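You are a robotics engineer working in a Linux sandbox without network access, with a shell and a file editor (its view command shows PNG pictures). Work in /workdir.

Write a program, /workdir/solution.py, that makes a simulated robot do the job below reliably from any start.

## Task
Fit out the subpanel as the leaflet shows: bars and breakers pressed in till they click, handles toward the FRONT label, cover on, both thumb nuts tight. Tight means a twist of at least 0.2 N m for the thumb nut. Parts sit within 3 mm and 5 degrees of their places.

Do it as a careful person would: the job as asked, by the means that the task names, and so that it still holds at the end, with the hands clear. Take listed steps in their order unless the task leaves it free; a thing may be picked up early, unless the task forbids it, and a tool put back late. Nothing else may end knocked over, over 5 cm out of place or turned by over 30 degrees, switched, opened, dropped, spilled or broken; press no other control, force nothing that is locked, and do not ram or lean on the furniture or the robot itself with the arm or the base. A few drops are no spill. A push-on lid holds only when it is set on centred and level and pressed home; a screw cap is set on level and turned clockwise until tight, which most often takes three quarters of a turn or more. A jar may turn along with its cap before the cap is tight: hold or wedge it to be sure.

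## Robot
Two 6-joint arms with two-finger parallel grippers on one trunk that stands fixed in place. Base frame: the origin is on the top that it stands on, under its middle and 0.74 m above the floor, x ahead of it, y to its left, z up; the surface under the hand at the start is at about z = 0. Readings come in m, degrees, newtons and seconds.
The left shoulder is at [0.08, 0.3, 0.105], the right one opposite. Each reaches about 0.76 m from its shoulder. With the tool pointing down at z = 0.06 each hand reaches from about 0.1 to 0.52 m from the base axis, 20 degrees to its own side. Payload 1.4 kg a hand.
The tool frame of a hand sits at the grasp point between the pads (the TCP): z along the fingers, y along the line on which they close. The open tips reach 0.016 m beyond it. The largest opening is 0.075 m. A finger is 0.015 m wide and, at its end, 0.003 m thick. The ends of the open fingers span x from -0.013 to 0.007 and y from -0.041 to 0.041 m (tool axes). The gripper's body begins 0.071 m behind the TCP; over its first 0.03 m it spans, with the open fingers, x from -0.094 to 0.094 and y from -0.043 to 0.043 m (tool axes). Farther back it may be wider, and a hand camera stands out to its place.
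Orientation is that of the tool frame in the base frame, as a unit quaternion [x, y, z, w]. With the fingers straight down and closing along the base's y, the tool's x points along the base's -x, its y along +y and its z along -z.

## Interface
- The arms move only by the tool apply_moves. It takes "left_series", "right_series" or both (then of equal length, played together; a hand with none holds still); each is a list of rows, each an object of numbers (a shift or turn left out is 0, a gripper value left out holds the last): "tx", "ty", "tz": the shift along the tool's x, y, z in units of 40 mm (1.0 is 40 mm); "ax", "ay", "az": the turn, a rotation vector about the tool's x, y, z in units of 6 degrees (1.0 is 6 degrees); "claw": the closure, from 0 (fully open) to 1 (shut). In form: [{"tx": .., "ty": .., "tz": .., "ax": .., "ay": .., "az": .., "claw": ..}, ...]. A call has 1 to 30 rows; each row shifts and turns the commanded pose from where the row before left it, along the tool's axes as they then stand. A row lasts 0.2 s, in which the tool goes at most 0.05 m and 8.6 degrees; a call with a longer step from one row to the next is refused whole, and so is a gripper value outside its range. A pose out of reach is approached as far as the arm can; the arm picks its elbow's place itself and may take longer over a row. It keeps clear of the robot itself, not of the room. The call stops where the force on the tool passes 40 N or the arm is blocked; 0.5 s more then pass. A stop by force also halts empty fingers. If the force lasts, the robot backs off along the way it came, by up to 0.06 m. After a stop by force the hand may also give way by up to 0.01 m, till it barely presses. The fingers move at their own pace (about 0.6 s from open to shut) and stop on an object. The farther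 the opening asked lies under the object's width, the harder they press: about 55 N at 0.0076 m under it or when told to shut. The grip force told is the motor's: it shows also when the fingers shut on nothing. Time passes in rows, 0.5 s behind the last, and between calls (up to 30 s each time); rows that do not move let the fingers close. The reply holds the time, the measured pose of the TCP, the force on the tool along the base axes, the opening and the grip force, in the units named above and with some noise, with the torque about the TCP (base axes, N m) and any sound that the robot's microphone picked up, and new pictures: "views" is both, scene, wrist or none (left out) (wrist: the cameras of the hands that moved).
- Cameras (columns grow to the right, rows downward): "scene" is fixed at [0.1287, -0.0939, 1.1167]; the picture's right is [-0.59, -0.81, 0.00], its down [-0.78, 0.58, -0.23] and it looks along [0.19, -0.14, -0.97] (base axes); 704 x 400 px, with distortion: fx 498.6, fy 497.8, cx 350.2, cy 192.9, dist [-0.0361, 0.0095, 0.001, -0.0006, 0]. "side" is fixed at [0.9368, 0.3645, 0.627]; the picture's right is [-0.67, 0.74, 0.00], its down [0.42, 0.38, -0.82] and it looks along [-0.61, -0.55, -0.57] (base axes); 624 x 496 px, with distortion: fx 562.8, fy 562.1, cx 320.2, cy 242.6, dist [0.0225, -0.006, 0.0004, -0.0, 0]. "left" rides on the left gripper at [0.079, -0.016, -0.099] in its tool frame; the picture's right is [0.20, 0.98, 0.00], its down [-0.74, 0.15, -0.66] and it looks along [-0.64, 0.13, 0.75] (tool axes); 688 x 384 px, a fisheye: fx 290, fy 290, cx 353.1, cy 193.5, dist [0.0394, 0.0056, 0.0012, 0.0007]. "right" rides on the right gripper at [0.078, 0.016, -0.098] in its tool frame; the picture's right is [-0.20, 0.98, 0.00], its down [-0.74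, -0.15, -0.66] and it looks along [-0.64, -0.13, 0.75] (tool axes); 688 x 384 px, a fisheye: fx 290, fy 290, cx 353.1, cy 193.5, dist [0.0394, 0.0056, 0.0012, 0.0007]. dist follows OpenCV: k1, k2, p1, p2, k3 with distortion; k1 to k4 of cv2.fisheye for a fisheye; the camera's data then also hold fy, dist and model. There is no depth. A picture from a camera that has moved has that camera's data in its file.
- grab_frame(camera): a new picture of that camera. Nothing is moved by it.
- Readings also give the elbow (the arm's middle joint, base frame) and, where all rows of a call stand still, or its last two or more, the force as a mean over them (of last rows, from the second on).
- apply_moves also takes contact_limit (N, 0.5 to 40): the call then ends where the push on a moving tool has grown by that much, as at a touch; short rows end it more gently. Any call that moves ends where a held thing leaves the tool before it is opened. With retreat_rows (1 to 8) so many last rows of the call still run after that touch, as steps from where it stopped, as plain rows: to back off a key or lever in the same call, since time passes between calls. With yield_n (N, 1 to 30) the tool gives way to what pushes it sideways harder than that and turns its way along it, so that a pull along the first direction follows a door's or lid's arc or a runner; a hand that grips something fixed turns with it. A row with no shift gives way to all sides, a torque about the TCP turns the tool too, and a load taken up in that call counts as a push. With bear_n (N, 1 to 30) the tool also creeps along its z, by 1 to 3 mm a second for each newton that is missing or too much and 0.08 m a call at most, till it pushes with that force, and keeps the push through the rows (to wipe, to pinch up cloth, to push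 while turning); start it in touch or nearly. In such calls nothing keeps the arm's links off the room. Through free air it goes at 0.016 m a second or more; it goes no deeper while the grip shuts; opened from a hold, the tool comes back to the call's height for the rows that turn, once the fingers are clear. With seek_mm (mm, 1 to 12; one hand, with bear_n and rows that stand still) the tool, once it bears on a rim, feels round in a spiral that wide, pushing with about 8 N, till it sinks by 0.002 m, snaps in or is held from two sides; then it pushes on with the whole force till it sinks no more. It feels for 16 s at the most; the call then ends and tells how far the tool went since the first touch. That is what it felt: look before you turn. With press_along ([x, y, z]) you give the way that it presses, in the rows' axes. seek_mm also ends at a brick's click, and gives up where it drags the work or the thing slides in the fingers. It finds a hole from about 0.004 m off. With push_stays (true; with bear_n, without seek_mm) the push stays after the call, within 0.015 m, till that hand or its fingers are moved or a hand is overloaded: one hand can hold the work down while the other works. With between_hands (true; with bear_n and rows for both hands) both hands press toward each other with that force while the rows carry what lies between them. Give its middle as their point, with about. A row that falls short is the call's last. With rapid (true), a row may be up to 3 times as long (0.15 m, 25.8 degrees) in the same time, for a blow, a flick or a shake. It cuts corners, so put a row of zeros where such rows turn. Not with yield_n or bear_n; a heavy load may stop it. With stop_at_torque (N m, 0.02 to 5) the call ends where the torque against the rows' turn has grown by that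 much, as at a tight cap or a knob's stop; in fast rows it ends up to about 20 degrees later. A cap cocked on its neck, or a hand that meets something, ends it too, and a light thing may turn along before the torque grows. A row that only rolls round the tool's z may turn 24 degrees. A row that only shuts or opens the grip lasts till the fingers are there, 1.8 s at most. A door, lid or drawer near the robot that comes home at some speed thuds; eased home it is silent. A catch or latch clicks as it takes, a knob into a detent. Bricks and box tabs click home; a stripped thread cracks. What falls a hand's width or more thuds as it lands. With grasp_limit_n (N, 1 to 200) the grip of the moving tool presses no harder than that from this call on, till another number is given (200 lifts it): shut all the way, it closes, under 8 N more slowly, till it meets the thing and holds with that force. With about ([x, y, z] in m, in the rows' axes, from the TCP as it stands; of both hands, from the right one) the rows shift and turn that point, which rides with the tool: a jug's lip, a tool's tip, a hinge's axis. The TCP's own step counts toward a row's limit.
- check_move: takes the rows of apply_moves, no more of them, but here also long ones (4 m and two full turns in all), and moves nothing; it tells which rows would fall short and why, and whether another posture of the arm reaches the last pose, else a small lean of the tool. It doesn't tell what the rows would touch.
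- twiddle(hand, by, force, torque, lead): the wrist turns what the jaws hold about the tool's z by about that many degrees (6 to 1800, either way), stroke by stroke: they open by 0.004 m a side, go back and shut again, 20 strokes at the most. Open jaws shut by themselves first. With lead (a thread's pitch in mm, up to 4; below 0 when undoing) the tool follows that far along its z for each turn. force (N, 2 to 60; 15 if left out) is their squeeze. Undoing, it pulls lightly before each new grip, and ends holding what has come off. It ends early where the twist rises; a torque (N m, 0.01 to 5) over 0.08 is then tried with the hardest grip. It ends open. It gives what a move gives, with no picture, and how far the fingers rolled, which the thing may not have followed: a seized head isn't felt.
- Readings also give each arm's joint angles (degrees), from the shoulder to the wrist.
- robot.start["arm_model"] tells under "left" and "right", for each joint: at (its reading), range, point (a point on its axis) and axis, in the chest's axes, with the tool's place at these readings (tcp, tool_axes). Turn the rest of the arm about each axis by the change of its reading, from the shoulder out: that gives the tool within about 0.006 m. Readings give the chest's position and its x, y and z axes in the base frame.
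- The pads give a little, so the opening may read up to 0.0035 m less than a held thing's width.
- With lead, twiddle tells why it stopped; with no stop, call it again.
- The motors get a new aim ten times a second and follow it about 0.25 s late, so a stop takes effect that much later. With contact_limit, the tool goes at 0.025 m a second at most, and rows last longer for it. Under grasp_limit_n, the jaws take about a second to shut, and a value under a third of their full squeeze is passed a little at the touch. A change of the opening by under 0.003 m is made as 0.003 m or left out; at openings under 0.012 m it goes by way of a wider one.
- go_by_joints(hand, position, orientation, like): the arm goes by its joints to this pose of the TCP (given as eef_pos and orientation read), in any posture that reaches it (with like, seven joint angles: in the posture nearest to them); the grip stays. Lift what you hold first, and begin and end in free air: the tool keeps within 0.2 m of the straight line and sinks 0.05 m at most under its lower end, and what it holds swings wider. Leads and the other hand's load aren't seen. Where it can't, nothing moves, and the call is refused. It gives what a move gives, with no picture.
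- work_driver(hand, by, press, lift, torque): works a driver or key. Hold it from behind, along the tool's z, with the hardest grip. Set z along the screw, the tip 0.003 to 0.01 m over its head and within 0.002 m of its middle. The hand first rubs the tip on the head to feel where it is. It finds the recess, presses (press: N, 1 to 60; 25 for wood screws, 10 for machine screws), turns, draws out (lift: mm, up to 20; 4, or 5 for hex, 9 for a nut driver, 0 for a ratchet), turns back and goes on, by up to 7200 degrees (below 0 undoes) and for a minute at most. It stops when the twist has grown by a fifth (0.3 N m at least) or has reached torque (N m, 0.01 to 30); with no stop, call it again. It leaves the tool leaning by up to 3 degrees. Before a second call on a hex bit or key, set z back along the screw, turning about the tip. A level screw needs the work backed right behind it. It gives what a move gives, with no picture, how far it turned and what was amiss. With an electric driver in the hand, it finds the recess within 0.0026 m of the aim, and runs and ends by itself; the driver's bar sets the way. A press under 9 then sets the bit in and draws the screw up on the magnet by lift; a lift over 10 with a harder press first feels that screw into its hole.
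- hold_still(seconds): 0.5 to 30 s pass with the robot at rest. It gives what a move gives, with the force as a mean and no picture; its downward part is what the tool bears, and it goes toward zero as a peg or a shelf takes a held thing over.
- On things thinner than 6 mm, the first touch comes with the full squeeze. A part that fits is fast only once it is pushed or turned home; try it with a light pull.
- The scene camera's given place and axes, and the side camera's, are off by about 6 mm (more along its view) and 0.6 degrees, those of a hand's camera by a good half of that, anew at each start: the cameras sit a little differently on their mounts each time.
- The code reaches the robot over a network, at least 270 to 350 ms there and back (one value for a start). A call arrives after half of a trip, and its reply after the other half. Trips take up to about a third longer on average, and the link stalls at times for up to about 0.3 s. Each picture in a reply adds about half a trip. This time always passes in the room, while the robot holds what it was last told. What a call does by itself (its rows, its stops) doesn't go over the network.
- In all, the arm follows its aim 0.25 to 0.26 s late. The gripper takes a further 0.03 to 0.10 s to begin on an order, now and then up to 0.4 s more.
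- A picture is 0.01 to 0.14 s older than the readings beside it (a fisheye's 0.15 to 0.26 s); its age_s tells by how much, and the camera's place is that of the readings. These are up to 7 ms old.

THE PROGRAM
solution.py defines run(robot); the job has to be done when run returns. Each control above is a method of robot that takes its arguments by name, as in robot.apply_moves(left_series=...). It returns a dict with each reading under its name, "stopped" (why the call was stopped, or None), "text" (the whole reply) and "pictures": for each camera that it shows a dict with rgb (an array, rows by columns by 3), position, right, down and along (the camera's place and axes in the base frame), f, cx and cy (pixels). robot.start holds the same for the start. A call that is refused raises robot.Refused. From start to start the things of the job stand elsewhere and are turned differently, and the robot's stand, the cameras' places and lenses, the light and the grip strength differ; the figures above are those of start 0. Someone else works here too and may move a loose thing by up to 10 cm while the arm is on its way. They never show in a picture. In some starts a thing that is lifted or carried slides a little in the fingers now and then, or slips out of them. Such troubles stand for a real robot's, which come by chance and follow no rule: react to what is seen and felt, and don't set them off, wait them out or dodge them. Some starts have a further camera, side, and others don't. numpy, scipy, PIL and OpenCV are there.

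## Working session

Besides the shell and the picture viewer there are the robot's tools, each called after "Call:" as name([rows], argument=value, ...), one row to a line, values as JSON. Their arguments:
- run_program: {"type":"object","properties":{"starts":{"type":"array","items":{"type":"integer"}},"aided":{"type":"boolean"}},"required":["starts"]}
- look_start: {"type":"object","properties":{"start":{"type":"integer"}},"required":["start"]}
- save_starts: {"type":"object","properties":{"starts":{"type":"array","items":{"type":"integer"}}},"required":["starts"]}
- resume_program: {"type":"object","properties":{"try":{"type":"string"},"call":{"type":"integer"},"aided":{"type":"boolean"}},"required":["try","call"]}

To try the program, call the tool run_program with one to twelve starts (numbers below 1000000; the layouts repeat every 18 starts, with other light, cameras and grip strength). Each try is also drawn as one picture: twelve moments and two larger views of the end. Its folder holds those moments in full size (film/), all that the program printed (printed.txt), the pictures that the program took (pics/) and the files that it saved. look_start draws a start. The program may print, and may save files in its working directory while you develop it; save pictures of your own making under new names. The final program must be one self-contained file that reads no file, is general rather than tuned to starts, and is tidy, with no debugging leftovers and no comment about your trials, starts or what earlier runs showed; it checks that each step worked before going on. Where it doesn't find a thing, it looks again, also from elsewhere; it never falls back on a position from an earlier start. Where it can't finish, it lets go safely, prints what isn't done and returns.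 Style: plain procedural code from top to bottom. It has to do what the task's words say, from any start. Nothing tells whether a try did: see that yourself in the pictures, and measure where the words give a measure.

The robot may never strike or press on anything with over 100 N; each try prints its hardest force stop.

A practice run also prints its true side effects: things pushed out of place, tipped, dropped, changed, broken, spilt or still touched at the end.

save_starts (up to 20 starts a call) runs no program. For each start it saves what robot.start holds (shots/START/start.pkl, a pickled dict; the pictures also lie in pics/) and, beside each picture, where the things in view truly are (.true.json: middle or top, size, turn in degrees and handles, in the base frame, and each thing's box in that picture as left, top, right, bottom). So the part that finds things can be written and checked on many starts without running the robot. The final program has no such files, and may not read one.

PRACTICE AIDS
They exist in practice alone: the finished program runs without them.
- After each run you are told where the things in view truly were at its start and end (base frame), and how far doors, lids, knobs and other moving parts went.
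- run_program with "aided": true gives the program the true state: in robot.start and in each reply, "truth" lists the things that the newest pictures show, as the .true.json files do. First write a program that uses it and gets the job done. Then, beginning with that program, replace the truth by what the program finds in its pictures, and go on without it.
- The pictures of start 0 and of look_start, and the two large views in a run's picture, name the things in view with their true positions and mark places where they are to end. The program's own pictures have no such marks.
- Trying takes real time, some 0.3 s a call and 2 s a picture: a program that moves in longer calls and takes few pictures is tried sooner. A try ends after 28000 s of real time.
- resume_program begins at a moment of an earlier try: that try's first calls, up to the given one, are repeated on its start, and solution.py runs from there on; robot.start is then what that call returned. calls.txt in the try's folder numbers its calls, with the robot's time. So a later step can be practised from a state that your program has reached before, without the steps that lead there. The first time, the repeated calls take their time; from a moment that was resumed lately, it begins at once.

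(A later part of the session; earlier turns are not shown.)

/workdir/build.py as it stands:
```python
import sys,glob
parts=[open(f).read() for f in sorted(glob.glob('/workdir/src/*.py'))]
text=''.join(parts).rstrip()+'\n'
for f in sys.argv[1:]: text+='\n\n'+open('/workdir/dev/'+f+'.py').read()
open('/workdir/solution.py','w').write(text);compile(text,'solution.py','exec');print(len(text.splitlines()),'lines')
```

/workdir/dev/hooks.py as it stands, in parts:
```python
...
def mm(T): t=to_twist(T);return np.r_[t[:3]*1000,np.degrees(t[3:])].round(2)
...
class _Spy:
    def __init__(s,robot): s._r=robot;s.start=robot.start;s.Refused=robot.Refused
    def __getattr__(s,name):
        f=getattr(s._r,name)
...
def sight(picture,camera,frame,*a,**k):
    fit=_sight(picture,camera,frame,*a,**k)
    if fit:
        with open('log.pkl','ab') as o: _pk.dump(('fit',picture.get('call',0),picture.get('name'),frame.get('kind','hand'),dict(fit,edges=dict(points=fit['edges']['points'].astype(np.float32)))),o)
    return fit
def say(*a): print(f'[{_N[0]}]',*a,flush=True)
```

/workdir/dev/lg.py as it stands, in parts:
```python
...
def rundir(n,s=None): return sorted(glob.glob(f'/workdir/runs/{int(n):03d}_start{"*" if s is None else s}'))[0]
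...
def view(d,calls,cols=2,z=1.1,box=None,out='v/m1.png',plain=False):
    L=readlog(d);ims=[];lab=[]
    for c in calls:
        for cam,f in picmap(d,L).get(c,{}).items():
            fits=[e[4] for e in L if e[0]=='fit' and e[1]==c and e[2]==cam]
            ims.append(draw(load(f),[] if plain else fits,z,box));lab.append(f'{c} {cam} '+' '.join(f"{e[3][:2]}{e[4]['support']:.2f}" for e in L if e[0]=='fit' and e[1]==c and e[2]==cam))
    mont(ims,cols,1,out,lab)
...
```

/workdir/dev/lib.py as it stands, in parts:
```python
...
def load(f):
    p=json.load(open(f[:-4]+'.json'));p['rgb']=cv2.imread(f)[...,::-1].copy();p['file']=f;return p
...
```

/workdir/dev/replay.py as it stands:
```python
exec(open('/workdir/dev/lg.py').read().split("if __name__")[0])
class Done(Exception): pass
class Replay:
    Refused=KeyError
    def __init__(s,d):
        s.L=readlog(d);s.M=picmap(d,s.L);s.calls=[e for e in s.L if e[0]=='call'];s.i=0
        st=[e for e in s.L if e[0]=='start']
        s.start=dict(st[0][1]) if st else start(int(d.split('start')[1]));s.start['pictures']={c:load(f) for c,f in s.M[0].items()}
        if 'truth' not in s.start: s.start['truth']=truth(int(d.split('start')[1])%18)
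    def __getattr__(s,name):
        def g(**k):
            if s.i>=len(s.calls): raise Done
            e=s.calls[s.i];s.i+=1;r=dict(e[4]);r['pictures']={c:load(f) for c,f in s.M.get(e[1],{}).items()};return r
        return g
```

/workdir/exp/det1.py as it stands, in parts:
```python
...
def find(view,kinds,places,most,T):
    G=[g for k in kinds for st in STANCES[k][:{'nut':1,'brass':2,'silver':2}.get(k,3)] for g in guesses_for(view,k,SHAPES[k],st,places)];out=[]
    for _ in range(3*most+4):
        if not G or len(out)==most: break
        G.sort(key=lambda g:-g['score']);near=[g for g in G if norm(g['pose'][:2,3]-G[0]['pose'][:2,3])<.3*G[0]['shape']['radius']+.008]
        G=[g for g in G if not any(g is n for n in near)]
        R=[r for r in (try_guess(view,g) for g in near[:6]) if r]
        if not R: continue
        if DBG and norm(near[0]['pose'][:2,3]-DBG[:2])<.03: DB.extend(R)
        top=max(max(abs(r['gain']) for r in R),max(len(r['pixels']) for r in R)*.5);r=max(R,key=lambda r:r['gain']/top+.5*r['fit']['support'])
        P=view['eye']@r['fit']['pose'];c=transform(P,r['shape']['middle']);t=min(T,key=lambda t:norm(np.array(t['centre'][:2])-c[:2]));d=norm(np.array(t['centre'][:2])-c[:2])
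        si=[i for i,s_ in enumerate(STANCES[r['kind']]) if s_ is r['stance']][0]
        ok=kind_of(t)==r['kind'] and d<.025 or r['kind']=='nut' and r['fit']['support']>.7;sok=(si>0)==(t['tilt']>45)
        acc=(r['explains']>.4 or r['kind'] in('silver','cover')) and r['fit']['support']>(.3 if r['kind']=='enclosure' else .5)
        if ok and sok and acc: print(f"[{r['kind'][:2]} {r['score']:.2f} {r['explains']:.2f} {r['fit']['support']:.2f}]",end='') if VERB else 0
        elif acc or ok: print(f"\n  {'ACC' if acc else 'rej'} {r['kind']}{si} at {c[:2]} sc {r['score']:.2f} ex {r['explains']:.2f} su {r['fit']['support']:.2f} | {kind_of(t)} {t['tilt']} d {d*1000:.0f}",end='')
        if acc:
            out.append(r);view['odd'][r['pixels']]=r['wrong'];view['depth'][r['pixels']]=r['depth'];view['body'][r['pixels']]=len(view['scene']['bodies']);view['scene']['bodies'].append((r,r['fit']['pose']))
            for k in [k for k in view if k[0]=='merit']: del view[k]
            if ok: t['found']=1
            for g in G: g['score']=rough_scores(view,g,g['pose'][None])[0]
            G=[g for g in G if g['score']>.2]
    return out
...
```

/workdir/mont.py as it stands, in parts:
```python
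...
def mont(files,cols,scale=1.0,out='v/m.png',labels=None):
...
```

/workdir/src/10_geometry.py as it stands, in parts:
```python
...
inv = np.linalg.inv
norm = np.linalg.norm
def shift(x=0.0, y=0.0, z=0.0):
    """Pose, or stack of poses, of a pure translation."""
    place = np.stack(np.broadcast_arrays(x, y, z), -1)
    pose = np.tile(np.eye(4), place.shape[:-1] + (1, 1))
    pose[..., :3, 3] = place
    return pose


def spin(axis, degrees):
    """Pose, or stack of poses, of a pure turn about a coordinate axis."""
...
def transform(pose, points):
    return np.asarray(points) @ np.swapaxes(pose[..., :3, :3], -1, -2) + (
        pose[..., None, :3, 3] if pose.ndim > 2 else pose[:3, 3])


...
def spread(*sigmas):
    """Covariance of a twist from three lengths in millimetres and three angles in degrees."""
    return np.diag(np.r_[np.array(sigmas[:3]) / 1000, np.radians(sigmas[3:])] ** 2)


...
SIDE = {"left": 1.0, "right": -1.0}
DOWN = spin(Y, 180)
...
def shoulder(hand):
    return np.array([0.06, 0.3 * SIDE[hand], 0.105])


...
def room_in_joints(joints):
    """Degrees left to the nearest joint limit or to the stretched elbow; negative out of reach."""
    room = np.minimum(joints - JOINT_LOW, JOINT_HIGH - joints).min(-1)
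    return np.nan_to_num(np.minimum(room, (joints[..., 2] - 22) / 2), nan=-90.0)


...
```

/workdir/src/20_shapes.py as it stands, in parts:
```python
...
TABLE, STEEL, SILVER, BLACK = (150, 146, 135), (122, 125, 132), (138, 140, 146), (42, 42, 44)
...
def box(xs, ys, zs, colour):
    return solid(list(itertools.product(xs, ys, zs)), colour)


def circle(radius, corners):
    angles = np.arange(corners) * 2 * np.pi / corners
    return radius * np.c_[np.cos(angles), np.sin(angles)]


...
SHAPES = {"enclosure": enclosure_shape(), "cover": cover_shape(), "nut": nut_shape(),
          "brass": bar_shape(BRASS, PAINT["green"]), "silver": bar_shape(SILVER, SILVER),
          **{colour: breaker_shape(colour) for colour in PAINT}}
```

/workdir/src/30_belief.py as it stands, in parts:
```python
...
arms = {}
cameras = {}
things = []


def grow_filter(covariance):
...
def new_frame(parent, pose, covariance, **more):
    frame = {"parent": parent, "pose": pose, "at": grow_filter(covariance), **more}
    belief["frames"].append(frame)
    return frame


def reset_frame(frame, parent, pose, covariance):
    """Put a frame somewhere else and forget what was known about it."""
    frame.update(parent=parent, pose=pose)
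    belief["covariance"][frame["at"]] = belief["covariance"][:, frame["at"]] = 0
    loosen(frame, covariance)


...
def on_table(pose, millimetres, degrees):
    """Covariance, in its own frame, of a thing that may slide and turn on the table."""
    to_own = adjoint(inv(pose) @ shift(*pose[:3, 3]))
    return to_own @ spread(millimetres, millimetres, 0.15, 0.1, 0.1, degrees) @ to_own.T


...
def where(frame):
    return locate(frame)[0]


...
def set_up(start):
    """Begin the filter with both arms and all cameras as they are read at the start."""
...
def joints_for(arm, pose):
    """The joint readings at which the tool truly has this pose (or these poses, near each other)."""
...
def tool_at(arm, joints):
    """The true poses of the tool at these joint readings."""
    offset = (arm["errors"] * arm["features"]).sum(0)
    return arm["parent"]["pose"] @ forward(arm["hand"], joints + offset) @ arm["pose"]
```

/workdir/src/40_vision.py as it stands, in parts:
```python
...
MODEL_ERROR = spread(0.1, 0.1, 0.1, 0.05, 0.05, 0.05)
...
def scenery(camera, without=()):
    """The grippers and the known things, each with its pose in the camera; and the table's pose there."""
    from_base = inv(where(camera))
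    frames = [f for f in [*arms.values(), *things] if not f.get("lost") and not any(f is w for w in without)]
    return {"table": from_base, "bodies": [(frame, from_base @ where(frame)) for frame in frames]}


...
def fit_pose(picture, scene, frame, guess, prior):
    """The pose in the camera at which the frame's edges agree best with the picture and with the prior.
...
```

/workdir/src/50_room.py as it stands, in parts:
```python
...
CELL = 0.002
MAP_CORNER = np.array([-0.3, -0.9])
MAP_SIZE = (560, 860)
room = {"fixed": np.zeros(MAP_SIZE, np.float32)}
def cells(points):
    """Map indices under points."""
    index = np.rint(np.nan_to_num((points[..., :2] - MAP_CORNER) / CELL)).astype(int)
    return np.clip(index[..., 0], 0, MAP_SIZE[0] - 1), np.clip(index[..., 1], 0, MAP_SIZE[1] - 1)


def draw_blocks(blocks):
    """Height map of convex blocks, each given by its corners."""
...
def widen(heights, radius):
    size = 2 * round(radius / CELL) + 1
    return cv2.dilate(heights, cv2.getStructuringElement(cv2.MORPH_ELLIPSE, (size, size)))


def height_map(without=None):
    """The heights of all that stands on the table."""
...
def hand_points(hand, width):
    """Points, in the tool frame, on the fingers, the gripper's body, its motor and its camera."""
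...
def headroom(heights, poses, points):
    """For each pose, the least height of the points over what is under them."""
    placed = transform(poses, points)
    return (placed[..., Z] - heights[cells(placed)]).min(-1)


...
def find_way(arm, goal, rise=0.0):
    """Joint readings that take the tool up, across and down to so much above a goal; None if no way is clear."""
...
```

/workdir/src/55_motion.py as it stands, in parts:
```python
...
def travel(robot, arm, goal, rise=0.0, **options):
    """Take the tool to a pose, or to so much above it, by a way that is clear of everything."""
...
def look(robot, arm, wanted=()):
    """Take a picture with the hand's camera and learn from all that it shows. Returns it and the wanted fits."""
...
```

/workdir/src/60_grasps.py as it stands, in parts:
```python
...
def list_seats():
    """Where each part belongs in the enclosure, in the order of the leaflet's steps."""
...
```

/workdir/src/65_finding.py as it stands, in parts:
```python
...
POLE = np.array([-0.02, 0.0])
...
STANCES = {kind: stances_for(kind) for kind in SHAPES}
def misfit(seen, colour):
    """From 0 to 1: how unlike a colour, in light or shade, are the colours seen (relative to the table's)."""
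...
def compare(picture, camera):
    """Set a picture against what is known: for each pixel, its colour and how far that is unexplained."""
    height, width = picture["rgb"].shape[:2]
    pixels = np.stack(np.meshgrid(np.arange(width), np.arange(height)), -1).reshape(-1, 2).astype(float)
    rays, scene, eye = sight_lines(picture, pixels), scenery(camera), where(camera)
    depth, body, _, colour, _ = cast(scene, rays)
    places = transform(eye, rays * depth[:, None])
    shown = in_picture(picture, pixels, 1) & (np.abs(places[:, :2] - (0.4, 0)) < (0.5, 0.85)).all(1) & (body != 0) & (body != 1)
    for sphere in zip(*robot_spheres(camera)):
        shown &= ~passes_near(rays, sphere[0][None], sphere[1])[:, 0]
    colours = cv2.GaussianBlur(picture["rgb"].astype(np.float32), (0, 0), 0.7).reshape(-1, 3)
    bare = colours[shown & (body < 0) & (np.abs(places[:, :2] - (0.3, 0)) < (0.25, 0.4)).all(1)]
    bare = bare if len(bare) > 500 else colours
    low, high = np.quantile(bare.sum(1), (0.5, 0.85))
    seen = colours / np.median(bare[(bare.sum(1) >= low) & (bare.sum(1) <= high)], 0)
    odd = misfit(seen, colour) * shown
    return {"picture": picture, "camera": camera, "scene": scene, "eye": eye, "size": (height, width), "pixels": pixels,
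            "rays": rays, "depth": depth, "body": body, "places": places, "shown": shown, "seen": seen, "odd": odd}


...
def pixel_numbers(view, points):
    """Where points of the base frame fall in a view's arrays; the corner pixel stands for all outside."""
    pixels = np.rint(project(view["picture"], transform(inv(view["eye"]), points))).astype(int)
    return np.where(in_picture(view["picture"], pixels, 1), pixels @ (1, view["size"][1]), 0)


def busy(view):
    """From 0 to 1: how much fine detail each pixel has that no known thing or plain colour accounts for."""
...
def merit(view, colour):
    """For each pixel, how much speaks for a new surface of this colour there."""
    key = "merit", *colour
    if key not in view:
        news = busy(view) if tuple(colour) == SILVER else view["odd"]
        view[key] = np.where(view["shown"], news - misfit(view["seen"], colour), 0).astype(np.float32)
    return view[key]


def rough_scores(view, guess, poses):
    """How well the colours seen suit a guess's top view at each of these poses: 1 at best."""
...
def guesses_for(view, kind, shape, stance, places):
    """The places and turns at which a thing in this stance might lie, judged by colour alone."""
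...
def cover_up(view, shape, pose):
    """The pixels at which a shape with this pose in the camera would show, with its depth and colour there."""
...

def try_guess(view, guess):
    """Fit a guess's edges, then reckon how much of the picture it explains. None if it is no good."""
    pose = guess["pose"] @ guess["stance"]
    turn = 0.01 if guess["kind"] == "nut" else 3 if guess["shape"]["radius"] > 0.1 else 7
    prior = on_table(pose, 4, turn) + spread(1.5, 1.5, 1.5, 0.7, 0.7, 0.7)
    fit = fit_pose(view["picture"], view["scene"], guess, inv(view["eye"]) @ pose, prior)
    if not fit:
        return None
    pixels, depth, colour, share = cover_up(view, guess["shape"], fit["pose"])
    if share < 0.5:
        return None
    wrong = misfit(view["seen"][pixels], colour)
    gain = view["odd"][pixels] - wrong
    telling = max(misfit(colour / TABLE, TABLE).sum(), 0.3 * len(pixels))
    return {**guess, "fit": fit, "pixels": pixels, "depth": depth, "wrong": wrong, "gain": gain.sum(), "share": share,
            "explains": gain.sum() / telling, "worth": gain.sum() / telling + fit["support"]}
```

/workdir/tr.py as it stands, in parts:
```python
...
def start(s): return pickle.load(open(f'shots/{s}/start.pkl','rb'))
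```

View /workdir/v/m1.png

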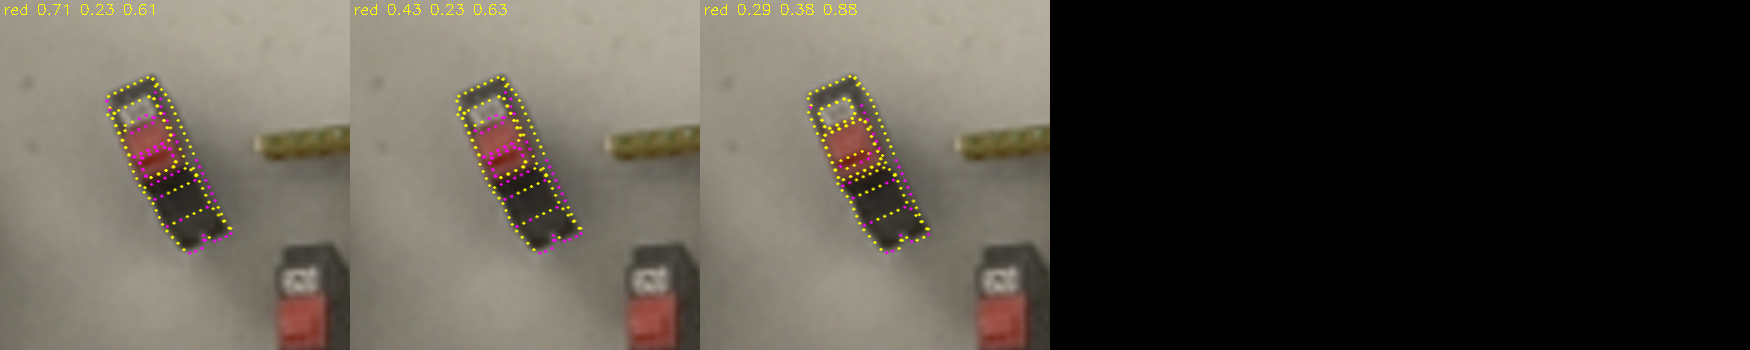

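```bash
cd /workdir; python - <<'E'
s=open('src/65_finding.py').read()
s=s.replace('odd = misfit(seen, colour) * shown','odd = misfit(seen, colour * np.where(body < 0, 1.15, 1)[:, None]) * shown')
s=s.replace('news - misfit(view["seen"], colour), 0)','news - 1.6 * misfit(view["seen"], colour), 0)')
open('src/65_finding.py','w').write(s)
s=open('exp/det1.py').read()
s=s.replace("r['explains']>.4","r['explains']>.3").replace("+.5*r['fit']['support']","+r['fit']['support']")
open('exp/det1.py','w').write(s)
E
(OMP_NUM_THREADS=1 python exp/det1.py "range(9)" > /tmp/a.txt &  OMP_NUM_THREADS=1 python exp/det1.py "range(9,18)" > /tmp/b.txt; wait); cat /tmp/a.txt /tmp/b.txt | grep -v '^ *$'
```

```text
 0 
  missing [] 8.4
 1 
  ACC enclosure0 at [ 0.239 -0.412] sc 0.48 ex 0.82 su 0.40 | enclosure 0 d 72
  rej red2 at [ 0.209 -0.14 ] sc 0.69 ex 0.68 su 0.41 | red 0 d 13
  ACC blue2 at [ 0.197 -0.136] sc 0.48 ex 0.69 su 0.53 | red 0 d 20
  ACC blue1 at [ 0.309 -0.121] sc 0.38 ex 0.93 su 0.68 | yellow 90 d 5
  ACC brass1 at [0.569 0.254] sc 0.87 ex 0.78 su 0.81 | red 0 d 365
  ACC silver0 at [ 0.634 -0.465] sc 0.75 ex 0.11 su 0.61 | cover 0 d 227
  missing ['enclosure', 'cover', 'red', 'red', 'yellow'] 7.7
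 2 
  ACC red2 at [0.185 0.23 ] sc 0.31 ex 0.39 su 0.69 | blue 0 d 20
  rej blue1 at [ 0.276 -0.292] sc 0.42 ex 0.73 su 0.45 | blue 0 d 24
  ACC green1 at [0.3   0.144] sc 0.37 ex 0.43 su 0.60 | red 0 d 35
  ACC yellow2 at [ 0.26  -0.387] sc 0.26 ex 0.58 su 0.51 | yellow 0 d 16
  ACC brass1 at [0.619 0.547] sc 0.75 ex 0.83 su 0.51 | nut 0 d 313
  ACC silver0 at [0.619 0.494] sc 0.80 ex -1.01 su 0.77 | nut 0 d 274
  missing ['silver', 'blue', 'blue', 'blue', 'red', 'blue', 'nut'] 7.0
 3 
  ACC yellow1 at [0.383 0.184] sc 0.77 ex 0.63 su 0.59 | yellow 0 d 10
  rej red2 at [ 0.236 -0.276] sc 0.66 ex 0.75 su 0.47 | red 0 d 17
  rej red1 at [ 0.244 -0.27 ] sc 0.48 ex 0.66 su 0.36 | red 0 d 10
  rej blue0 at [0.254 0.221] sc 0.36 ex 0.87 su 0.42 | blue 0 d 14
  rej blue1 at [ 0.273 -0.289] sc 0.48 ex 0.56 su 0.37 | blue 0 d 18
  rej blue1 at [0.264 0.226] sc 0.47 ex 0.54 su 0.47 | blue 0 d 4
  ACC red2 at [0.278 0.23 ] sc 0.26 ex 0.48 su 0.54 | blue 0 d 13
  ACC brass0 at [0.589 0.672] sc 0.49 ex 0.43 su 0.56 | red 0 d 394
  ACC nut0 at [0.607 0.503] sc 0.43 ex 0.38 su 0.52 | red 0 d 269
  ACC silver0 at [0.587 0.037] sc 0.81 ex -0.24 su 0.64 | cover 0 d 135
  missing ['brass', 'silver', 'red', 'blue', 'yellow', 'red', 'blue'] 7.8
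 4 
  ACC enclosure0 at [ 0.242 -0.219] sc 0.90 ex 0.97 su 0.34 | enclosure 0 d 65
  rej yellow2 at [ 0.149 -0.645] sc 0.55 ex 0.41 su 0.39 | yellow 0 d 11
  ACC silver0 at [ 0.624 -0.232] sc 0.69 ex -0.29 su 0.61 | cover 0 d 188
  missing ['enclosure', 'cover', 'yellow'] 6.9
 5 
  ACC enclosure0 at [ 0.294 -0.211] sc 0.90 ex 1.07 su 0.45 | enclosure 0 d 74
  ACC red2 at [ 0.406 -0.611] sc 0.63 ex 0.77 su 0.54 | blue 0 d 16
  rej blue1 at [ 0.288 -0.53 ] sc 0.66 ex 0.68 su 0.38 | blue 0 d 15
  rej blue0 at [ 0.273 -0.539] sc 0.48 ex 0.80 su 0.44 | blue 0 d 4
  rej blue2 at [ 0.267 -0.543] sc 0.33 ex 0.50 su 0.43 | blue 0 d 11
  rej blue2 at [ 0.286 -0.516] sc 0.29 ex 0.71 su 0.43 | blue 0 d 23
  ACC brass1 at [0.441 0.579] sc 0.75 ex 0.88 su 0.53 | red 0 d 533
  ACC silver0 at [0.588 0.492] sc 0.86 ex -0.00 su 0.67 | nut 0 d 492
  missing ['enclosure', 'cover', 'brass', 'blue', 'blue'] 7.1
 6 
  rej blue1 at [ 0.419 -0.535] sc 0.71 ex 0.69 su 0.43 | blue 0 d 18
  rej red2 at [0.317 0.068] sc 0.64 ex 0.58 su 0.41 | red 0 d 20
  rej blue2 at [ 0.413 -0.536] sc 0.29 ex 0.65 su 0.36 | blue 0 d 14
  rej blue1 at [ 0.421 -0.532] sc 0.32 ex 0.68 su 0.43 | blue 0 d 19
  ACC silver0 at [ 0.566 -0.371] sc 0.64 ex -0.00 su 0.55 | silver 0 d 171
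  missing ['red', 'red', 'yellow', 'blue'] 7.4
 7 
  rej yellow1 at [ 0.227 -0.52 ] sc 0.72 ex 0.87 su 0.49 | yellow 90 d 5
  rej red1 at [ 0.275 -0.411] sc 0.57 ex 0.59 su 0.36 | red 0 d 14
  rej red1 at [ 0.262 -0.41 ] sc 0.37 ex 0.50 su 0.38 | red 0 d 1
  ACC silver0 at [0.601 0.048] sc 0.78 ex -0.00 su 0.66 | nut 0 d 68
  missing ['cover', 'red', 'yellow'] 9.0
 8 
  ACC green2 at [ 0.241 -0.055] sc 0.63 ex 0.91 su 0.72 | blue 90 d 9
  ACC yellow1 at [ 0.381 -0.084] sc 0.47 ex 0.46 su 0.62 | yellow 0 d 12
  rej yellow0 at [ 0.392 -0.064] sc 0.51 ex 0.61 su 0.46 | yellow 0 d 15
  ACC green2 at [ 0.254 -0.077] sc 0.42 ex 0.40 su 0.68 | blue 90 d 23
  ACC brass1 at [0.627 0.348] sc 0.90 ex 0.90 su 0.85 | brass 0 d 362
  ACC silver1 at [ 0.645 -0.26 ] sc 0.78 ex 0.04 su 0.58 | cover 0 d 153
  missing ['enclosure', 'cover', 'brass', 'red', 'blue', 'yellow'] 9.4
 9 
  ACC blue2 at [ 0.267 -0.335] sc 0.81 ex 0.55 su 0.51 | blue 0 d 33
  ACC brass1 at [0.598 0.568] sc 0.70 ex 0.79 su 0.59 | nut 0 d 330
  ACC brass1 at [0.599 0.615] sc 0.22 ex 0.56 su 0.65 | nut 0 d 376
  ACC silver0 at [ 0.642 -0.239] sc 0.62 ex -0.25 su 0.63 | silver 0 d 191
  missing ['silver', 'blue', 'yellow', 'red', 'blue', 'nut'] 7.2
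 10 
  ACC red1 at [ 0.247 -0.499] sc 0.63 ex 0.45 su 0.71 | red 0 d 8
  ACC green2 at [ 0.368 -0.055] sc 0.60 ex 0.89 su 0.58 | yellow 90 d 26
  rej red0 at [ 0.238 -0.507] sc 0.30 ex 0.32 su 0.34 | red 0 d 13
  ACC brass1 at [0.61  0.311] sc 0.80 ex 0.75 su 0.70 | red 0 d 340
  ACC nut0 at [0.457 0.618] sc 0.72 ex 0.87 su 0.63 | red 0 d 558
  missing ['brass', 'yellow', 'blue', 'yellow'] 7.3
 11 
  rej yellow1 at [ 0.332 -0.057] sc 0.53 ex 0.69 su 0.38 | yellow 0 d 25
  rej brass0 at [ 0.421 -0.043] sc 0.66 ex 0.70 su 0.43 | brass 0 d 6
  missing ['cover', 'brass'] 8.4
 12 
  ACC enclosure0 at [ 0.241 -0.255] sc 0.40 ex 0.89 su 0.33 | enclosure 0 d 87
  ACC red1 at [ 0.257 -0.55 ] sc 0.46 ex 0.57 su 0.54 | red 0 d 11
  rej red2 at [ 0.383 -0.094] sc 0.37 ex 0.59 su 0.42 | red 0 d 22
  ACC green2 at [ 0.259 -0.451] sc 0.50 ex 0.84 su 0.69 | red 0 d 107
  ACC blue1 at [ 0.327 -0.457] sc 0.38 ex 0.72 su 0.53 | red 0 d 120
  ACC nut0 at [ 0.537 -0.558] sc 1.00 ex 0.95 su 0.99 | silver 90 d 103
  ACC brass1 at [0.406 0.006] sc 0.77 ex 0.52 su 0.66 | brass 0 d 12
  ACC brass1 at [0.615 0.265] sc 0.82 ex 0.84 su 0.64 | brass 0 d 336
  ACC silver1 at [ 0.205 -0.481] sc 0.75 ex 0.12 su 0.62 | red 0 d 97
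  missing ['enclosure', 'cover', 'red'] 8.2
 13 
  ACC yellow2 at [0.256 0.126] sc 0.26 ex 0.38 su 0.56 | red 0 d 49
  ACC brass1 at [0.614 0.543] sc 0.72 ex 0.85 su 0.51 | brass 0 d 315
  ACC silver0 at [ 0.585 -0.242] sc 0.81 ex -0.33 su 0.67 | silver 0 d 139
  missing ['brass', 'silver', 'yellow', 'red', 'blue'] 6.4
 14 
  ACC nut0 at [0.604 0.508] sc 0.55 ex 0.42 su 0.64 | nut 0 d 305
  ACC silver0 at [0.643 0.102] sc 0.71 ex -0.06 su 0.81 | brass 0 d 213
  missing ['yellow', 'red', 'blue', 'nut'] 5.3
 15 
  ACC brass1 at [ 0.373 -0.072] sc 0.64 ex 0.55 su 0.67 | brass 0 d 18
  ACC brass1 at [0.182 0.653] sc 0.79 ex 0.75 su 0.68 | blue 0 d 581
  ACC silver0 at [ 0.649 -0.483] sc 0.87 ex -0.41 su 0.71 | silver 0 d 263
  missing ['enclosure', 'cover', 'red', 'blue'] 9.1
 16 
  ACC blue1 at [ 0.27  -0.075] sc 0.23 ex 0.37 su 0.51 | blue 0 d 34
  ACC brass1 at [0.618 0.297] sc 0.69 ex 0.82 su 0.91 | nut 0 d 297
  rej brass0 at [ 0.469 -0.079] sc 0.69 ex 0.54 su 0.43 | brass 0 d 4
  ACC silver0 at [ 0.598 -0.28 ] sc 0.75 ex -0.00 su 0.59 | cover 0 d 110
  missing ['brass', 'red', 'yellow'] 7.0
 17 
  ACC enclosure0 at [ 0.249 -0.157] sc 0.90 ex 1.27 su 0.50 | enclosure 0 d 26
  ACC cover0 at [ 0.445 -0.152] sc 1.19 ex 0.37 su 0.86 | cover 0 d 27
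  ACC yellow0 at [0.332 0.046] sc 0.51 ex 0.76 su 0.70 | yellow 0 d 26
  ACC green2 at [ 0.197 -0.431] sc 0.39 ex 0.49 su 0.57 | blue 0 d 32
  ACC yellow0 at [ 0.199 -0.483] sc 0.49 ex 0.62 su 0.86 | blue 0 d 23
  ACC blue0 at [0.178 0.198] sc 0.62 ex 0.69 su 0.89 | blue 0 d 26
  ACC green2 at [ 0.343 -0.393] sc 0.61 ex 0.88 su 0.87 | green 90 d 28
  ACC blue0 at [ 0.39  -0.516] sc 0.61 ex 0.69 su 0.83 | blue 0 d 28
  ACC blue0 at [0.224 0.091] sc 0.49 ex 0.78 su 0.80 | blue 0 d 25
  ACC red0 at [0.313 0.179] sc 0.44 ex 0.73 su 0.93 | red 0 d 26
  ACC red0 at [0.327 0.105] sc 0.43 ex 0.71 su 0.81 | red 0 d 26
  ACC yellow1 at [0.338 0.015] sc 0.39 ex 0.40 su 0.65 | yellow 0 d 9
  ACC nut0 at [0.352 0.314] sc 0.85 ex 0.93 su 0.54 | red 0 d 166
  ACC brass1 at [0.407 0.626] sc 0.66 ex 0.79 su 0.53 | red 0 d 482
  ACC silver1 at [ 0.538 -0.162] sc 0.80 ex 0.00 su 0.63 | cover 0 d 95
  missing ['enclosure', 'cover', 'brass', 'green', 'red', 'blue', 'blue', 'blue', 'red', 'yellow', 'red', 'blue'] 8.7
```

```bash
cd /workdir; python - <<'E'
s=open('src/65_finding.py').read()
a=s.index('def try_guess')
s=s[:a]+'''def try_guess(view, guess):
    """Fit a guess's edges, then reckon how much of the picture it explains. None if too little of it shows."""
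    pose = guess["pose"] @ guess["stance"]
    turn = 0.01 if guess["kind"] == "nut" else 3 if guess["shape"]["radius"] > 0.1 else 6
    prior = on_table(pose, 3.5, turn) + spread(1.5, 1.5, 1.5, 0.7, 0.7, 0.7)
    fit = fit_pose(view["picture"], view["scene"], guess, inv(view["eye"]) @ pose, prior)
    if not fit:
        return None
    pixels, depth, colour, share = cover_up(view, guess["shape"], fit["pose"])
    if share < 0.5:
        return None
    wrong = misfit(view["seen"][pixels], colour)
    return {**guess, **fit, "pixels": pixels, "depth": depth, "wrong": wrong, "share": share,
            "gain": (view["odd"][pixels] - wrong).sum(), "telling": misfit(colour / TABLE, TABLE).sum()}


def is_convincing(found):
    if found["kind"] in ("enclosure", "cover", "silver"):
        return found["support"] > (0.42 if found["kind"] == "enclosure" else 0.55) and found["wrong"].mean() < 0.35
    return found["support"] > 0.6 and found["gain"] > 0.4 * found["telling"]


def adopt(view, found):
    """Add a find to the known things, set flat on the table, and mark its pixels as explained."""
    level = view["eye"] @ found["pose"] @ inv(found["stance"])
    pose = shift(*level[:2, 3]) @ spin(Z, np.degrees(np.arctan2(level[1, 0], level[0, 0]))) @ found["stance"]
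    thing = next((t for t in things if t["kind"] == found["kind"] and t["lost"]), None)
    if thing is None:
        thing = new_frame(None, pose, MODEL_ERROR, kind=found["kind"], shape=found["shape"])
        things.append(thing)
    reset_frame(thing, None, pose, on_table(pose, 8, 0.01 if found["kind"] == "nut" else 3))
    thing["lost"] = False
    sight(view["picture"], view["camera"], thing)
    view["scene"] = scenery(view["camera"])
    for key, values in (("odd", found["wrong"]), ("depth", found["depth"]), ("body", len(things) + 1)):
        view[key][found["pixels"]] = values
    view["merits"] = {}
    return thing


def missing_kinds():
    """A kind for each thing of the job whose place is not known."""
    kinds = ["enclosure"] + [seat["kind"] for seat in seats]
    for thing in things:
        if not thing["lost"]:
            kinds.remove(thing["kind"])
    return kinds


def places_around(middle, reach, step):
    spans = [np.arange(m - r, m + r, step) for m, r in zip(middle, np.broadcast_to(reach, 2))]
    return np.stack(np.meshgrid(*spans), -1).reshape(-1, 2)


def all_guesses(view, kinds, places):
    return [guess for kind in sorted(set(kinds)) for stance in STANCES[kind]
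            for guess in guesses_for(view, kind, SHAPES[kind], stance, places)]


def find(view, kinds, places):
    """Look among these places for missing things of these kinds, the plainest first."""
    guesses = all_guesses(view, set(kinds) & set(missing_kinds()), places)
    for _ in range(20):
        guesses = sorted((g for g in guesses if g["kind"] in missing_kinds() and g["score"] > 0.25), key=lambda g: -g["score"])
        if not guesses:
            return
        reach = 0.3 * guesses[0]["shape"]["radius"] + 0.006
        rivals = [g for g in guesses if norm(g["pose"][:2, 3] - guesses[0]["pose"][:2, 3]) < reach][:6]
        guesses = [g for g in guesses if not any(g is rival for rival in rivals)]
        finds = [found for found in (try_guess(view, rival) for rival in rivals) if found]
        size = max([len(found["pixels"]) for found in finds], default=1)
        best = max(finds, key=lambda found: found["gain"] / size + found["support"], default=None)
        if best and is_convincing(best):
            adopt(view, best)
            for guess in guesses:
                guess["score"] = rough_scores(view, guess, guess["pose"][None])[0]
'''
s=s.replace('''    key = "merit", *colour
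    if key not in view:
        news = busy(view) if tuple(colour) == SILVER else view["odd"]
        view[key] = np.where(view["shown"], news - 1.6 * misfit(view["seen"], colour), 0).astype(np.float32)
    return view[key]
''','''    colour = tuple(colour)
    if colour not in view["merits"]:
        news = busy(view) if colour == SILVER else view["odd"]
        view["merits"][colour] = (news - 1.6 * misfit(view["seen"], colour)) * view["shown"]
    return view["merits"][colour]
''').replace('"seen": seen, "odd": odd}','"seen": seen, "odd": odd,\n            "merits": {}}')
open('src/65_finding.py','w').write(s)
s=open('src/30_belief.py').read()
s=s.replace("things = []\n","things = []\nseats = []\n")
open('src/30_belief.py','w').write(s)
E
cat > src/70_survey.py <<'E'
# ---------------------------------------------------------------- surveying the table

PARKED = np.array([105.0, -15.0, 90.0, 80.0, 0.0, 0.0])
UNSEEN_HEIGHT = 0.15


def park(robot, arm):
    """Fold an arm up and swing it aside, out of the other's way and out of the scene camera's sight."""
    joints = PARKED * (SIDE[arm["hand"]], 1, 1, 1, 1, 1)
    if np.abs(arm["joints"] - joints).max() > 15:
        travel(robot, arm, tool_at(arm, joints))


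def take_turn(robot, arm):
    """Clear the table for one arm."""
    for other in arms.values():
        if other is not arm:
            park(robot, other)


def map_clutter(view):
    """Heights to keep above: over what the scene picture shows but no known thing explains, and over the robot's feet."""
    spots = MAP_CORNER + CELL * np.stack(np.indices(MAP_SIZE), -1)
    numbers = pixel_numbers(view, np.pad(spots, ((0, 0), (0, 0), (0, 1))))
    shown, known = view["shown"][numbers], (view["body"] >= 0)[numbers]
    odd = np.maximum(view["odd"], busy(view))[numbers] > 0.75
    near_half = np.abs(spots[:, 0, X] - 0.2) < 0.25
    bare = (known | (misfit(view["seen"], np.multiply(TABLE, 1.3)) < 0.3)[numbers]) & shown
    rows = np.flatnonzero(bare[near_half].sum(0) > 0.5 * shown[near_half].sum(0))
    odd[:, :rows.min() + 5] = odd[:, rows.max() - 5:] = False
    odd &= widen(known.astype(np.uint8), 0.014) == 0
    _, pieces, sizes, _ = cv2.connectedComponentsWithStats(odd.astype(np.uint8))
    odd &= (sizes[:, cv2.CC_STAT_AREA] * CELL ** 2 > 1.5e-4)[pieces]
    solid_parts = 1 - widen(1 - widen(odd.astype(np.uint8), 0.02), 0.02)
    inward = cv2.distanceTransform(solid_parts, cv2.DIST_L2, 3) * CELL
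    heights = np.minimum(0.09 + 1.5 * inward, 0.3) * solid_parts
    heights = np.maximum(heights, UNSEEN_HEIGHT * (~shown & (spots[..., X] > 0.2)))
    feet = [np.c_[circle(0.06, 12) + POLE, np.full(12, 0.6)]]
    for hand in SIDE:
        feet += [np.c_[circle(0.05, 12) + shoulder(hand)[:2], np.full(12, 0.16)],
                 box((0, 90), 300 * SIDE[hand] + np.array([-105, 105]), (0, 12), BLACK)["points"]]
    room["fixed"] = np.maximum(heights, draw_blocks(feet)).astype(np.float32)


def overview(robot):
    """Park both arms and take in the whole table from the scene camera."""
    for arm in arms.values():
        park(robot, arm)
    picture = robot.grab_frame(camera="scene")["pictures"]["scene"]
    for thing in things:
        if not thing["lost"]:
            sight(picture, cameras["scene"], thing)
    view = compare(picture, cameras["scene"])
    find(view, ["enclosure"], places_around((0.35, 0), (0.3, 0.65), 0.01))
    find(view, ["cover"], places_around((0.35, 0), (0.3, 0.65), 0.005))
    map_clutter(view)
    return view


def viewpoint(arm, place, roll):
    """A clear pose of the tool that aims at a place from about a hand's length, as upright as can be; or None."""
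    outward = place[:2] - shoulder(arm["hand"])[:2]
    heading = spin(Z, np.degrees(np.arctan2(outward[1], outward[0])))
    leans, turns, gaps = (a.ravel() for a in np.meshgrid(np.arange(0.0, 56, 4), (0, -30, 30, -60, 60), (0.11, 0.14, 0.18)))
    poses = shift(*place[:2], 0.02) @ heading @ spin(Y, -leans) @ spin(Z, roll + turns) @ DOWN @ shift(z=-gaps)
    joints = joints_for(arm, poses)
    clear = headroom(widen(height_map(), 0.025), poses, hand_points(arm["hand"], arm["width"])) > 0.015
    cost = np.where(clear & (room_in_joints(joints) > 2), leans + np.abs(turns) / 3 + 200 * gaps, np.inf)
    return poses[cost.argmin()] if np.isfinite(cost.min()) else None


def visit(robot, arm, place, roll):
    """Take a picture of a place with a hand's camera; None if the arm can't get there."""
    pose = viewpoint(arm, place, roll)
    if pose is None or find_way(arm, pose) is None:
        return None
    take_turn(robot, arm)
    travel(robot, arm, pose)
    return look(robot, arm)[0]


def nearer_arm(place):
    return arms["left" if place[Y] > 0 else "right"]
E
cat > dev/test8.py <<'E'
def run(robot):
    robot=_Spy(robot);set_up(robot.start);seats[:]=list_seats();room['fixed']=np.full(MAP_SIZE,UNSEEN_HEIGHT,np.float32)
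    for h in SIDE: sight(robot.start['pictures'][h],cameras[h],arms[h])
    v=overview(robot);np.save('fixed.npy',room['fixed'].astype(np.float16));say([(t['kind'],mm(t['pose'])[[0,1,5]]) for t in things])
    E=things[0];G=all_guesses(v,set(missing_kinds())-{'silver'},places_around((.3,0),(.26,.65),.005));G.sort(key=lambda g:-g['score']+norm(g['pose'][:2,3]-E['pose'][:2,3]))
    seen=[]
    for g in G:
        p=g['pose'][:2,3]
        if all(norm(p-q)>.11 for q in seen) and len(seen)<8 and norm(p-E['pose'][:2,3])<.45: seen.append(p)
    for h,arm in arms.items():
        for x,roll in ((.1,0),(0.05,60),(.12,-60)):
            p=transform(where(E),(-SIDE[h]*x,0,0));say(h,visit(robot,arm,p,roll) is not None,arm['joints'])
        for p in seen:
            if nearer_arm(p) is arm: say(p,visit(robot,arm,p,0) is not None)
E
python - <<'E'
s=open('/workdir/dev/hooks.py').read()
s=s.replace("s.Refused=robot.Refused\n","s.Refused=robot.Refused;_pk.dump(('start',{a:b for a,b in robot.start.items() if a!='pictures'}),open('log.pkl','ab'))\n")
open('/workdir/dev/hooks.py','w').write(s)
E
python build.py hooks test8
```

```text
1367 lines
```

Call:
run_program(starts=[1,12], aided=true)

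```text
start 1: the program ran to its end; ended at 97 s after 30 calls; force stops 0; side effects: none; picture: runs/016_start1/film.png
truly, at the start (base frame, m): subpanel enclosure middle [0.245, -0.34, 0.033], turned -90.0 degrees; panel cover middle [0.445, -0.34, 0.01], turned -90.0 degrees; brass ground bar middle [0.393, -0.106, 0.008], turned -69.0 degrees; silver neutral bar middle [0.416, -0.645, 0.008], turned -81.0 degrees; green double breaker middle [0.324, -0.575, 0.033], turned -80.0 degrees; red twenty amp breaker middle [0.216, -0.129, 0.033], turned -84.0 degrees; red twenty amp breaker middle [0.203, -0.545, 0.012], turned -100.0 degrees; blue fifteen amp breaker middle [0.139, -0.072, 0.033], turned -104.0 degrees; yellow twenty five amp breaker middle [0.314, -0.12, 0.012], turned -86.0 degrees; blue fifteen amp breaker middle [0.088, -0.611, 0.033], turned 91.0 degrees; blue fifteen amp breaker middle [0.16, 0.02, 0.033], turned -101.0 degrees; red twenty amp breaker middle [0.311, -0.07, 0.033], turned -94.0 degrees; yellow twenty five amp breaker middle [0.195, -0.654, 0.012], turned -120.0 degrees; red twenty amp breaker middle [0.28, 0.031, 0.033], turned -123.0 degrees; blue fifteen amp breaker middle [0.342, -0.655, 0.033], turned -60.0 degrees; thumb nut middle [0.461, -0.108, 0.008], turned -122.0 degrees
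truly, at the end (base frame, m): subpanel enclosure middle [0.245, -0.34, 0.033], turned -90.0 degrees; panel cover middle [0.445, -0.34, 0.01], turned -90.0 degrees; brass ground bar middle [0.393, -0.106, 0.008], turned -69.0 degrees; silver neutral bar middle [0.416, -0.645, 0.008], turned -81.0 degrees; green double breaker middle [0.324, -0.575, 0.033], turned -80.0 degrees; red twenty amp breaker middle [0.216, -0.129, 0.033], turned -84.0 degrees; red twenty amp breaker middle [0.203, -0.545, 0.012], turned -100.0 degrees; blue fifteen amp breaker middle [0.139, -0.072, 0.033], turned -104.0 degrees; yellow twenty five amp breaker middle [0.314, -0.12, 0.012], turned -86.0 degrees; blue fifteen amp breaker middle [0.088, -0.611, 0.033], turned 91.0 degrees; blue fifteen amp breaker middle [0.16, 0.02, 0.033], turned -101.0 degrees; red twenty amp breaker middle [0.311, -0.07, 0.033], turned -94.0 degrees; yellow twenty five amp breaker middle [0.195, -0.654, 0.012], turned -120.0 degrees; red twenty amp breaker middle [0.28, 0.031, 0.033], turned -123.0 degrees; blue fifteen amp breaker middle [0.342, -0.655, 0.033], turned -60.0 degrees; thumb nut middle [0.461, -0.108, 0.008], turned -122.0 degrees
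[3] [('cover', array([ 440.7 , -340.76,   89.77]))]
[3] left False [104.91 -14.61  90.09  79.67   0.21  -0.1 ]
[6] left True [-55.91  51.23  44.01  35.49  -4.4  -87.11]
[6] left False [-55.91  51.23  44.01  35.49  -4.4  -87.11]
[10] right True [ 7.91 32.36 61.58 82.12  0.21 -0.27]
[12] right True [  7.73  31.08  64.68  83.32  -0.44 -55.71]
[14] right True [ 6.66 32.71 60.57 84.66 -0.1  52.67]
[16] [ 0.47 -0.6 ] True
[18] [ 0.46 -0.11] True
[20] [ 0.3  -0.12] True
[22] [ 0.31 -0.57] True
[24] [ 0.25 -0.37] True
[26] [ 0.27 -0.24] True
[28] [ 0.14 -0.01] True
[30] [ 0.18 -0.65] True

start 12: the program ran to its end; ended at 102 s after 33 calls; force stops 0; side effects: none; picture: runs/016_start12/film.png
truly, at the start (base frame, m): subpanel enclosure middle [0.258, -0.34, 0.033], turned -83.0 degrees; panel cover middle [0.488, -0.349, 0.01], turned -87.0 degrees; brass ground bar middle [0.413, -0.004, 0.008], turned -110.0 degrees; silver neutral bar middle [0.472, -0.637, 0.005], turned 104.0 degrees; green double breaker middle [0.378, -0.605, 0.033], turned -89.0 degrees; red twenty amp breaker middle [0.189, -0.126, 0.033], turned -96.0 degrees; red twenty amp breaker middle [0.264, -0.558, 0.033], turned -91.0 degrees; blue fifteen amp breaker middle [0.289, -0.086, 0.033], turned -98.0 degrees; yellow twenty five amp breaker middle [0.383, -0.134, 0.033], turned -90.0 degrees; blue fifteen amp breaker middle [0.27, -0.618, 0.033], turned -85.0 degrees; blue fifteen amp breaker middle [0.176, -0.02, 0.033], turned -116.0 degrees; red twenty amp breaker middle [0.401, -0.081, 0.033], turned -103.0 degrees; yellow twenty five amp breaker middle [0.138, -0.598, 0.033], turned -97.0 degrees; red twenty amp breaker middle [0.307, -0.004, 0.033],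 turned -117.0 degrees; blue fifteen amp breaker middle [0.392, -0.679, 0.033], turned -77.0 degrees; thumb nut middle [0.456, -0.135, 0.008], turned -110.0 degrees
truly, at the end (base frame, m): subpanel enclosure middle [0.258, -0.34, 0.033], turned -83.0 degrees; panel cover middle [0.488, -0.349, 0.01], turned -87.0 degrees; brass ground bar middle [0.413, -0.004, 0.008], turned -110.0 degrees; silver neutral bar middle [0.472, -0.637, 0.005], turned 104.0 degrees; green double breaker middle [0.378, -0.605, 0.033], turned -89.0 degrees; red twenty amp breaker middle [0.189, -0.126, 0.033], turned -96.0 degrees; red twenty amp breaker middle [0.264, -0.558, 0.033], turned -91.0 degrees; blue fifteen amp breaker middle [0.289, -0.086, 0.033], turned -98.0 degrees; yellow twenty five amp breaker middle [0.383, -0.134, 0.033], turned -90.0 degrees; blue fifteen amp breaker middle [0.27, -0.618, 0.033], turned -85.0 degrees; blue fifteen amp breaker middle [0.176, -0.02, 0.033], turned -116.0 degrees; red twenty amp breaker middle [0.401, -0.081, 0.033], turned -103.0 degrees; yellow twenty five amp breaker middle [0.138, -0.598, 0.033], turned -97.0 degrees; red twenty amp breaker middle [0.307, -0.004, 0.033], turned -117.0 degrees; blue fifteen amp breaker middle [0.392, -0.679, 0.033], turned -77.0 degrees; thumb nut middle [0.456, -0.135, 0.008], turned -110.0 degrees
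[3] [('enclosure', array([ 248.64, -332.55,  -82.79])), ('cover', array([ 479.78, -341.22,   92.86]))]
[6] left True [-70.75  29.42  67.86  50.94  -0.96  -0.08]
[8] left True [-65.6   36.3   50.7   61.71  -5.08 -53.9 ]
[10] left True [-74.12  36.69  43.89  80.72  -0.18  86.33]
[12] [0.4 0. ] True
[15] right True [-33.54   4.19  93.19  83.22  -0.71   0.57]
[17] right True [-19.95  -3.12  99.35  80.95  -0.62 -24.63]
[19] right True [-46.23  -1.28  88.37  86.15  -0.08  51.78]
[21] [ 0.54 -0.56] True
[23] [ 0.45 -0.13] True
[25] [ 0.23 -0.52] True
[27] [ 0.34 -0.57] True
[29] [ 0.33 -0.13] True
[31] [ 0.18 -0.15] True
[33] [ 0.14 -0.03] True
```

```bash
cd /workdir; ls runs/016_start1 runs/016_start1/pics | head -40; cat > exp/sv1.py <<'E'
exec(open('dev/replay.py').read())
ims=[]
for d in sys.argv[1:]:
    d=rundir(*d.split(':'));R=Replay(d);f=R.M[3]['scene'];im=(255*(cv2.imread(f)/255.)**.7).astype(np.uint8)
    H=np.load(d+'/fixed.npy').astype(np.float32);h=cv2.applyColorMap(np.clip(H/.3*255,0,255).astype(np.uint8),cv2.COLORMAP_JET)[::-1,::-1].copy()
    for t in R.start['truth']:
        i,j=cells(np.array(t['centre']));cv2.circle(h,(int(MAP_SIZE[1]-1-j),int(MAP_SIZE[0]-1-i)),4,(255,255,255),-1)
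    ims+=[im,h[20:470]]
mont(ims,2,1,'v/m1.png')
E
python exp/sv1.py 16:1 16:12
```

```text
runs/016_start1:
calls.txt
film
film.png
fixed.npy
log.pkl
pics
printed.txt
solution.py

runs/016_start1/pics:
000_left.json
000_left.png
000_right.json
000_right.png
000_scene.json
000_scene.png
000_side.json
000_side.png
005_scene.json
005_scene.png
009_left.json
009_left.png
015_right.json
015_right.png
017_right.json
017_right.png
020_right.json
020_right.png
023_right.json
023_right.png
026_right.json
026_right.png
028_right.json
028_right.png
031_right.json
031_right.png
034_right.json
034_right.png
037_right.json
```

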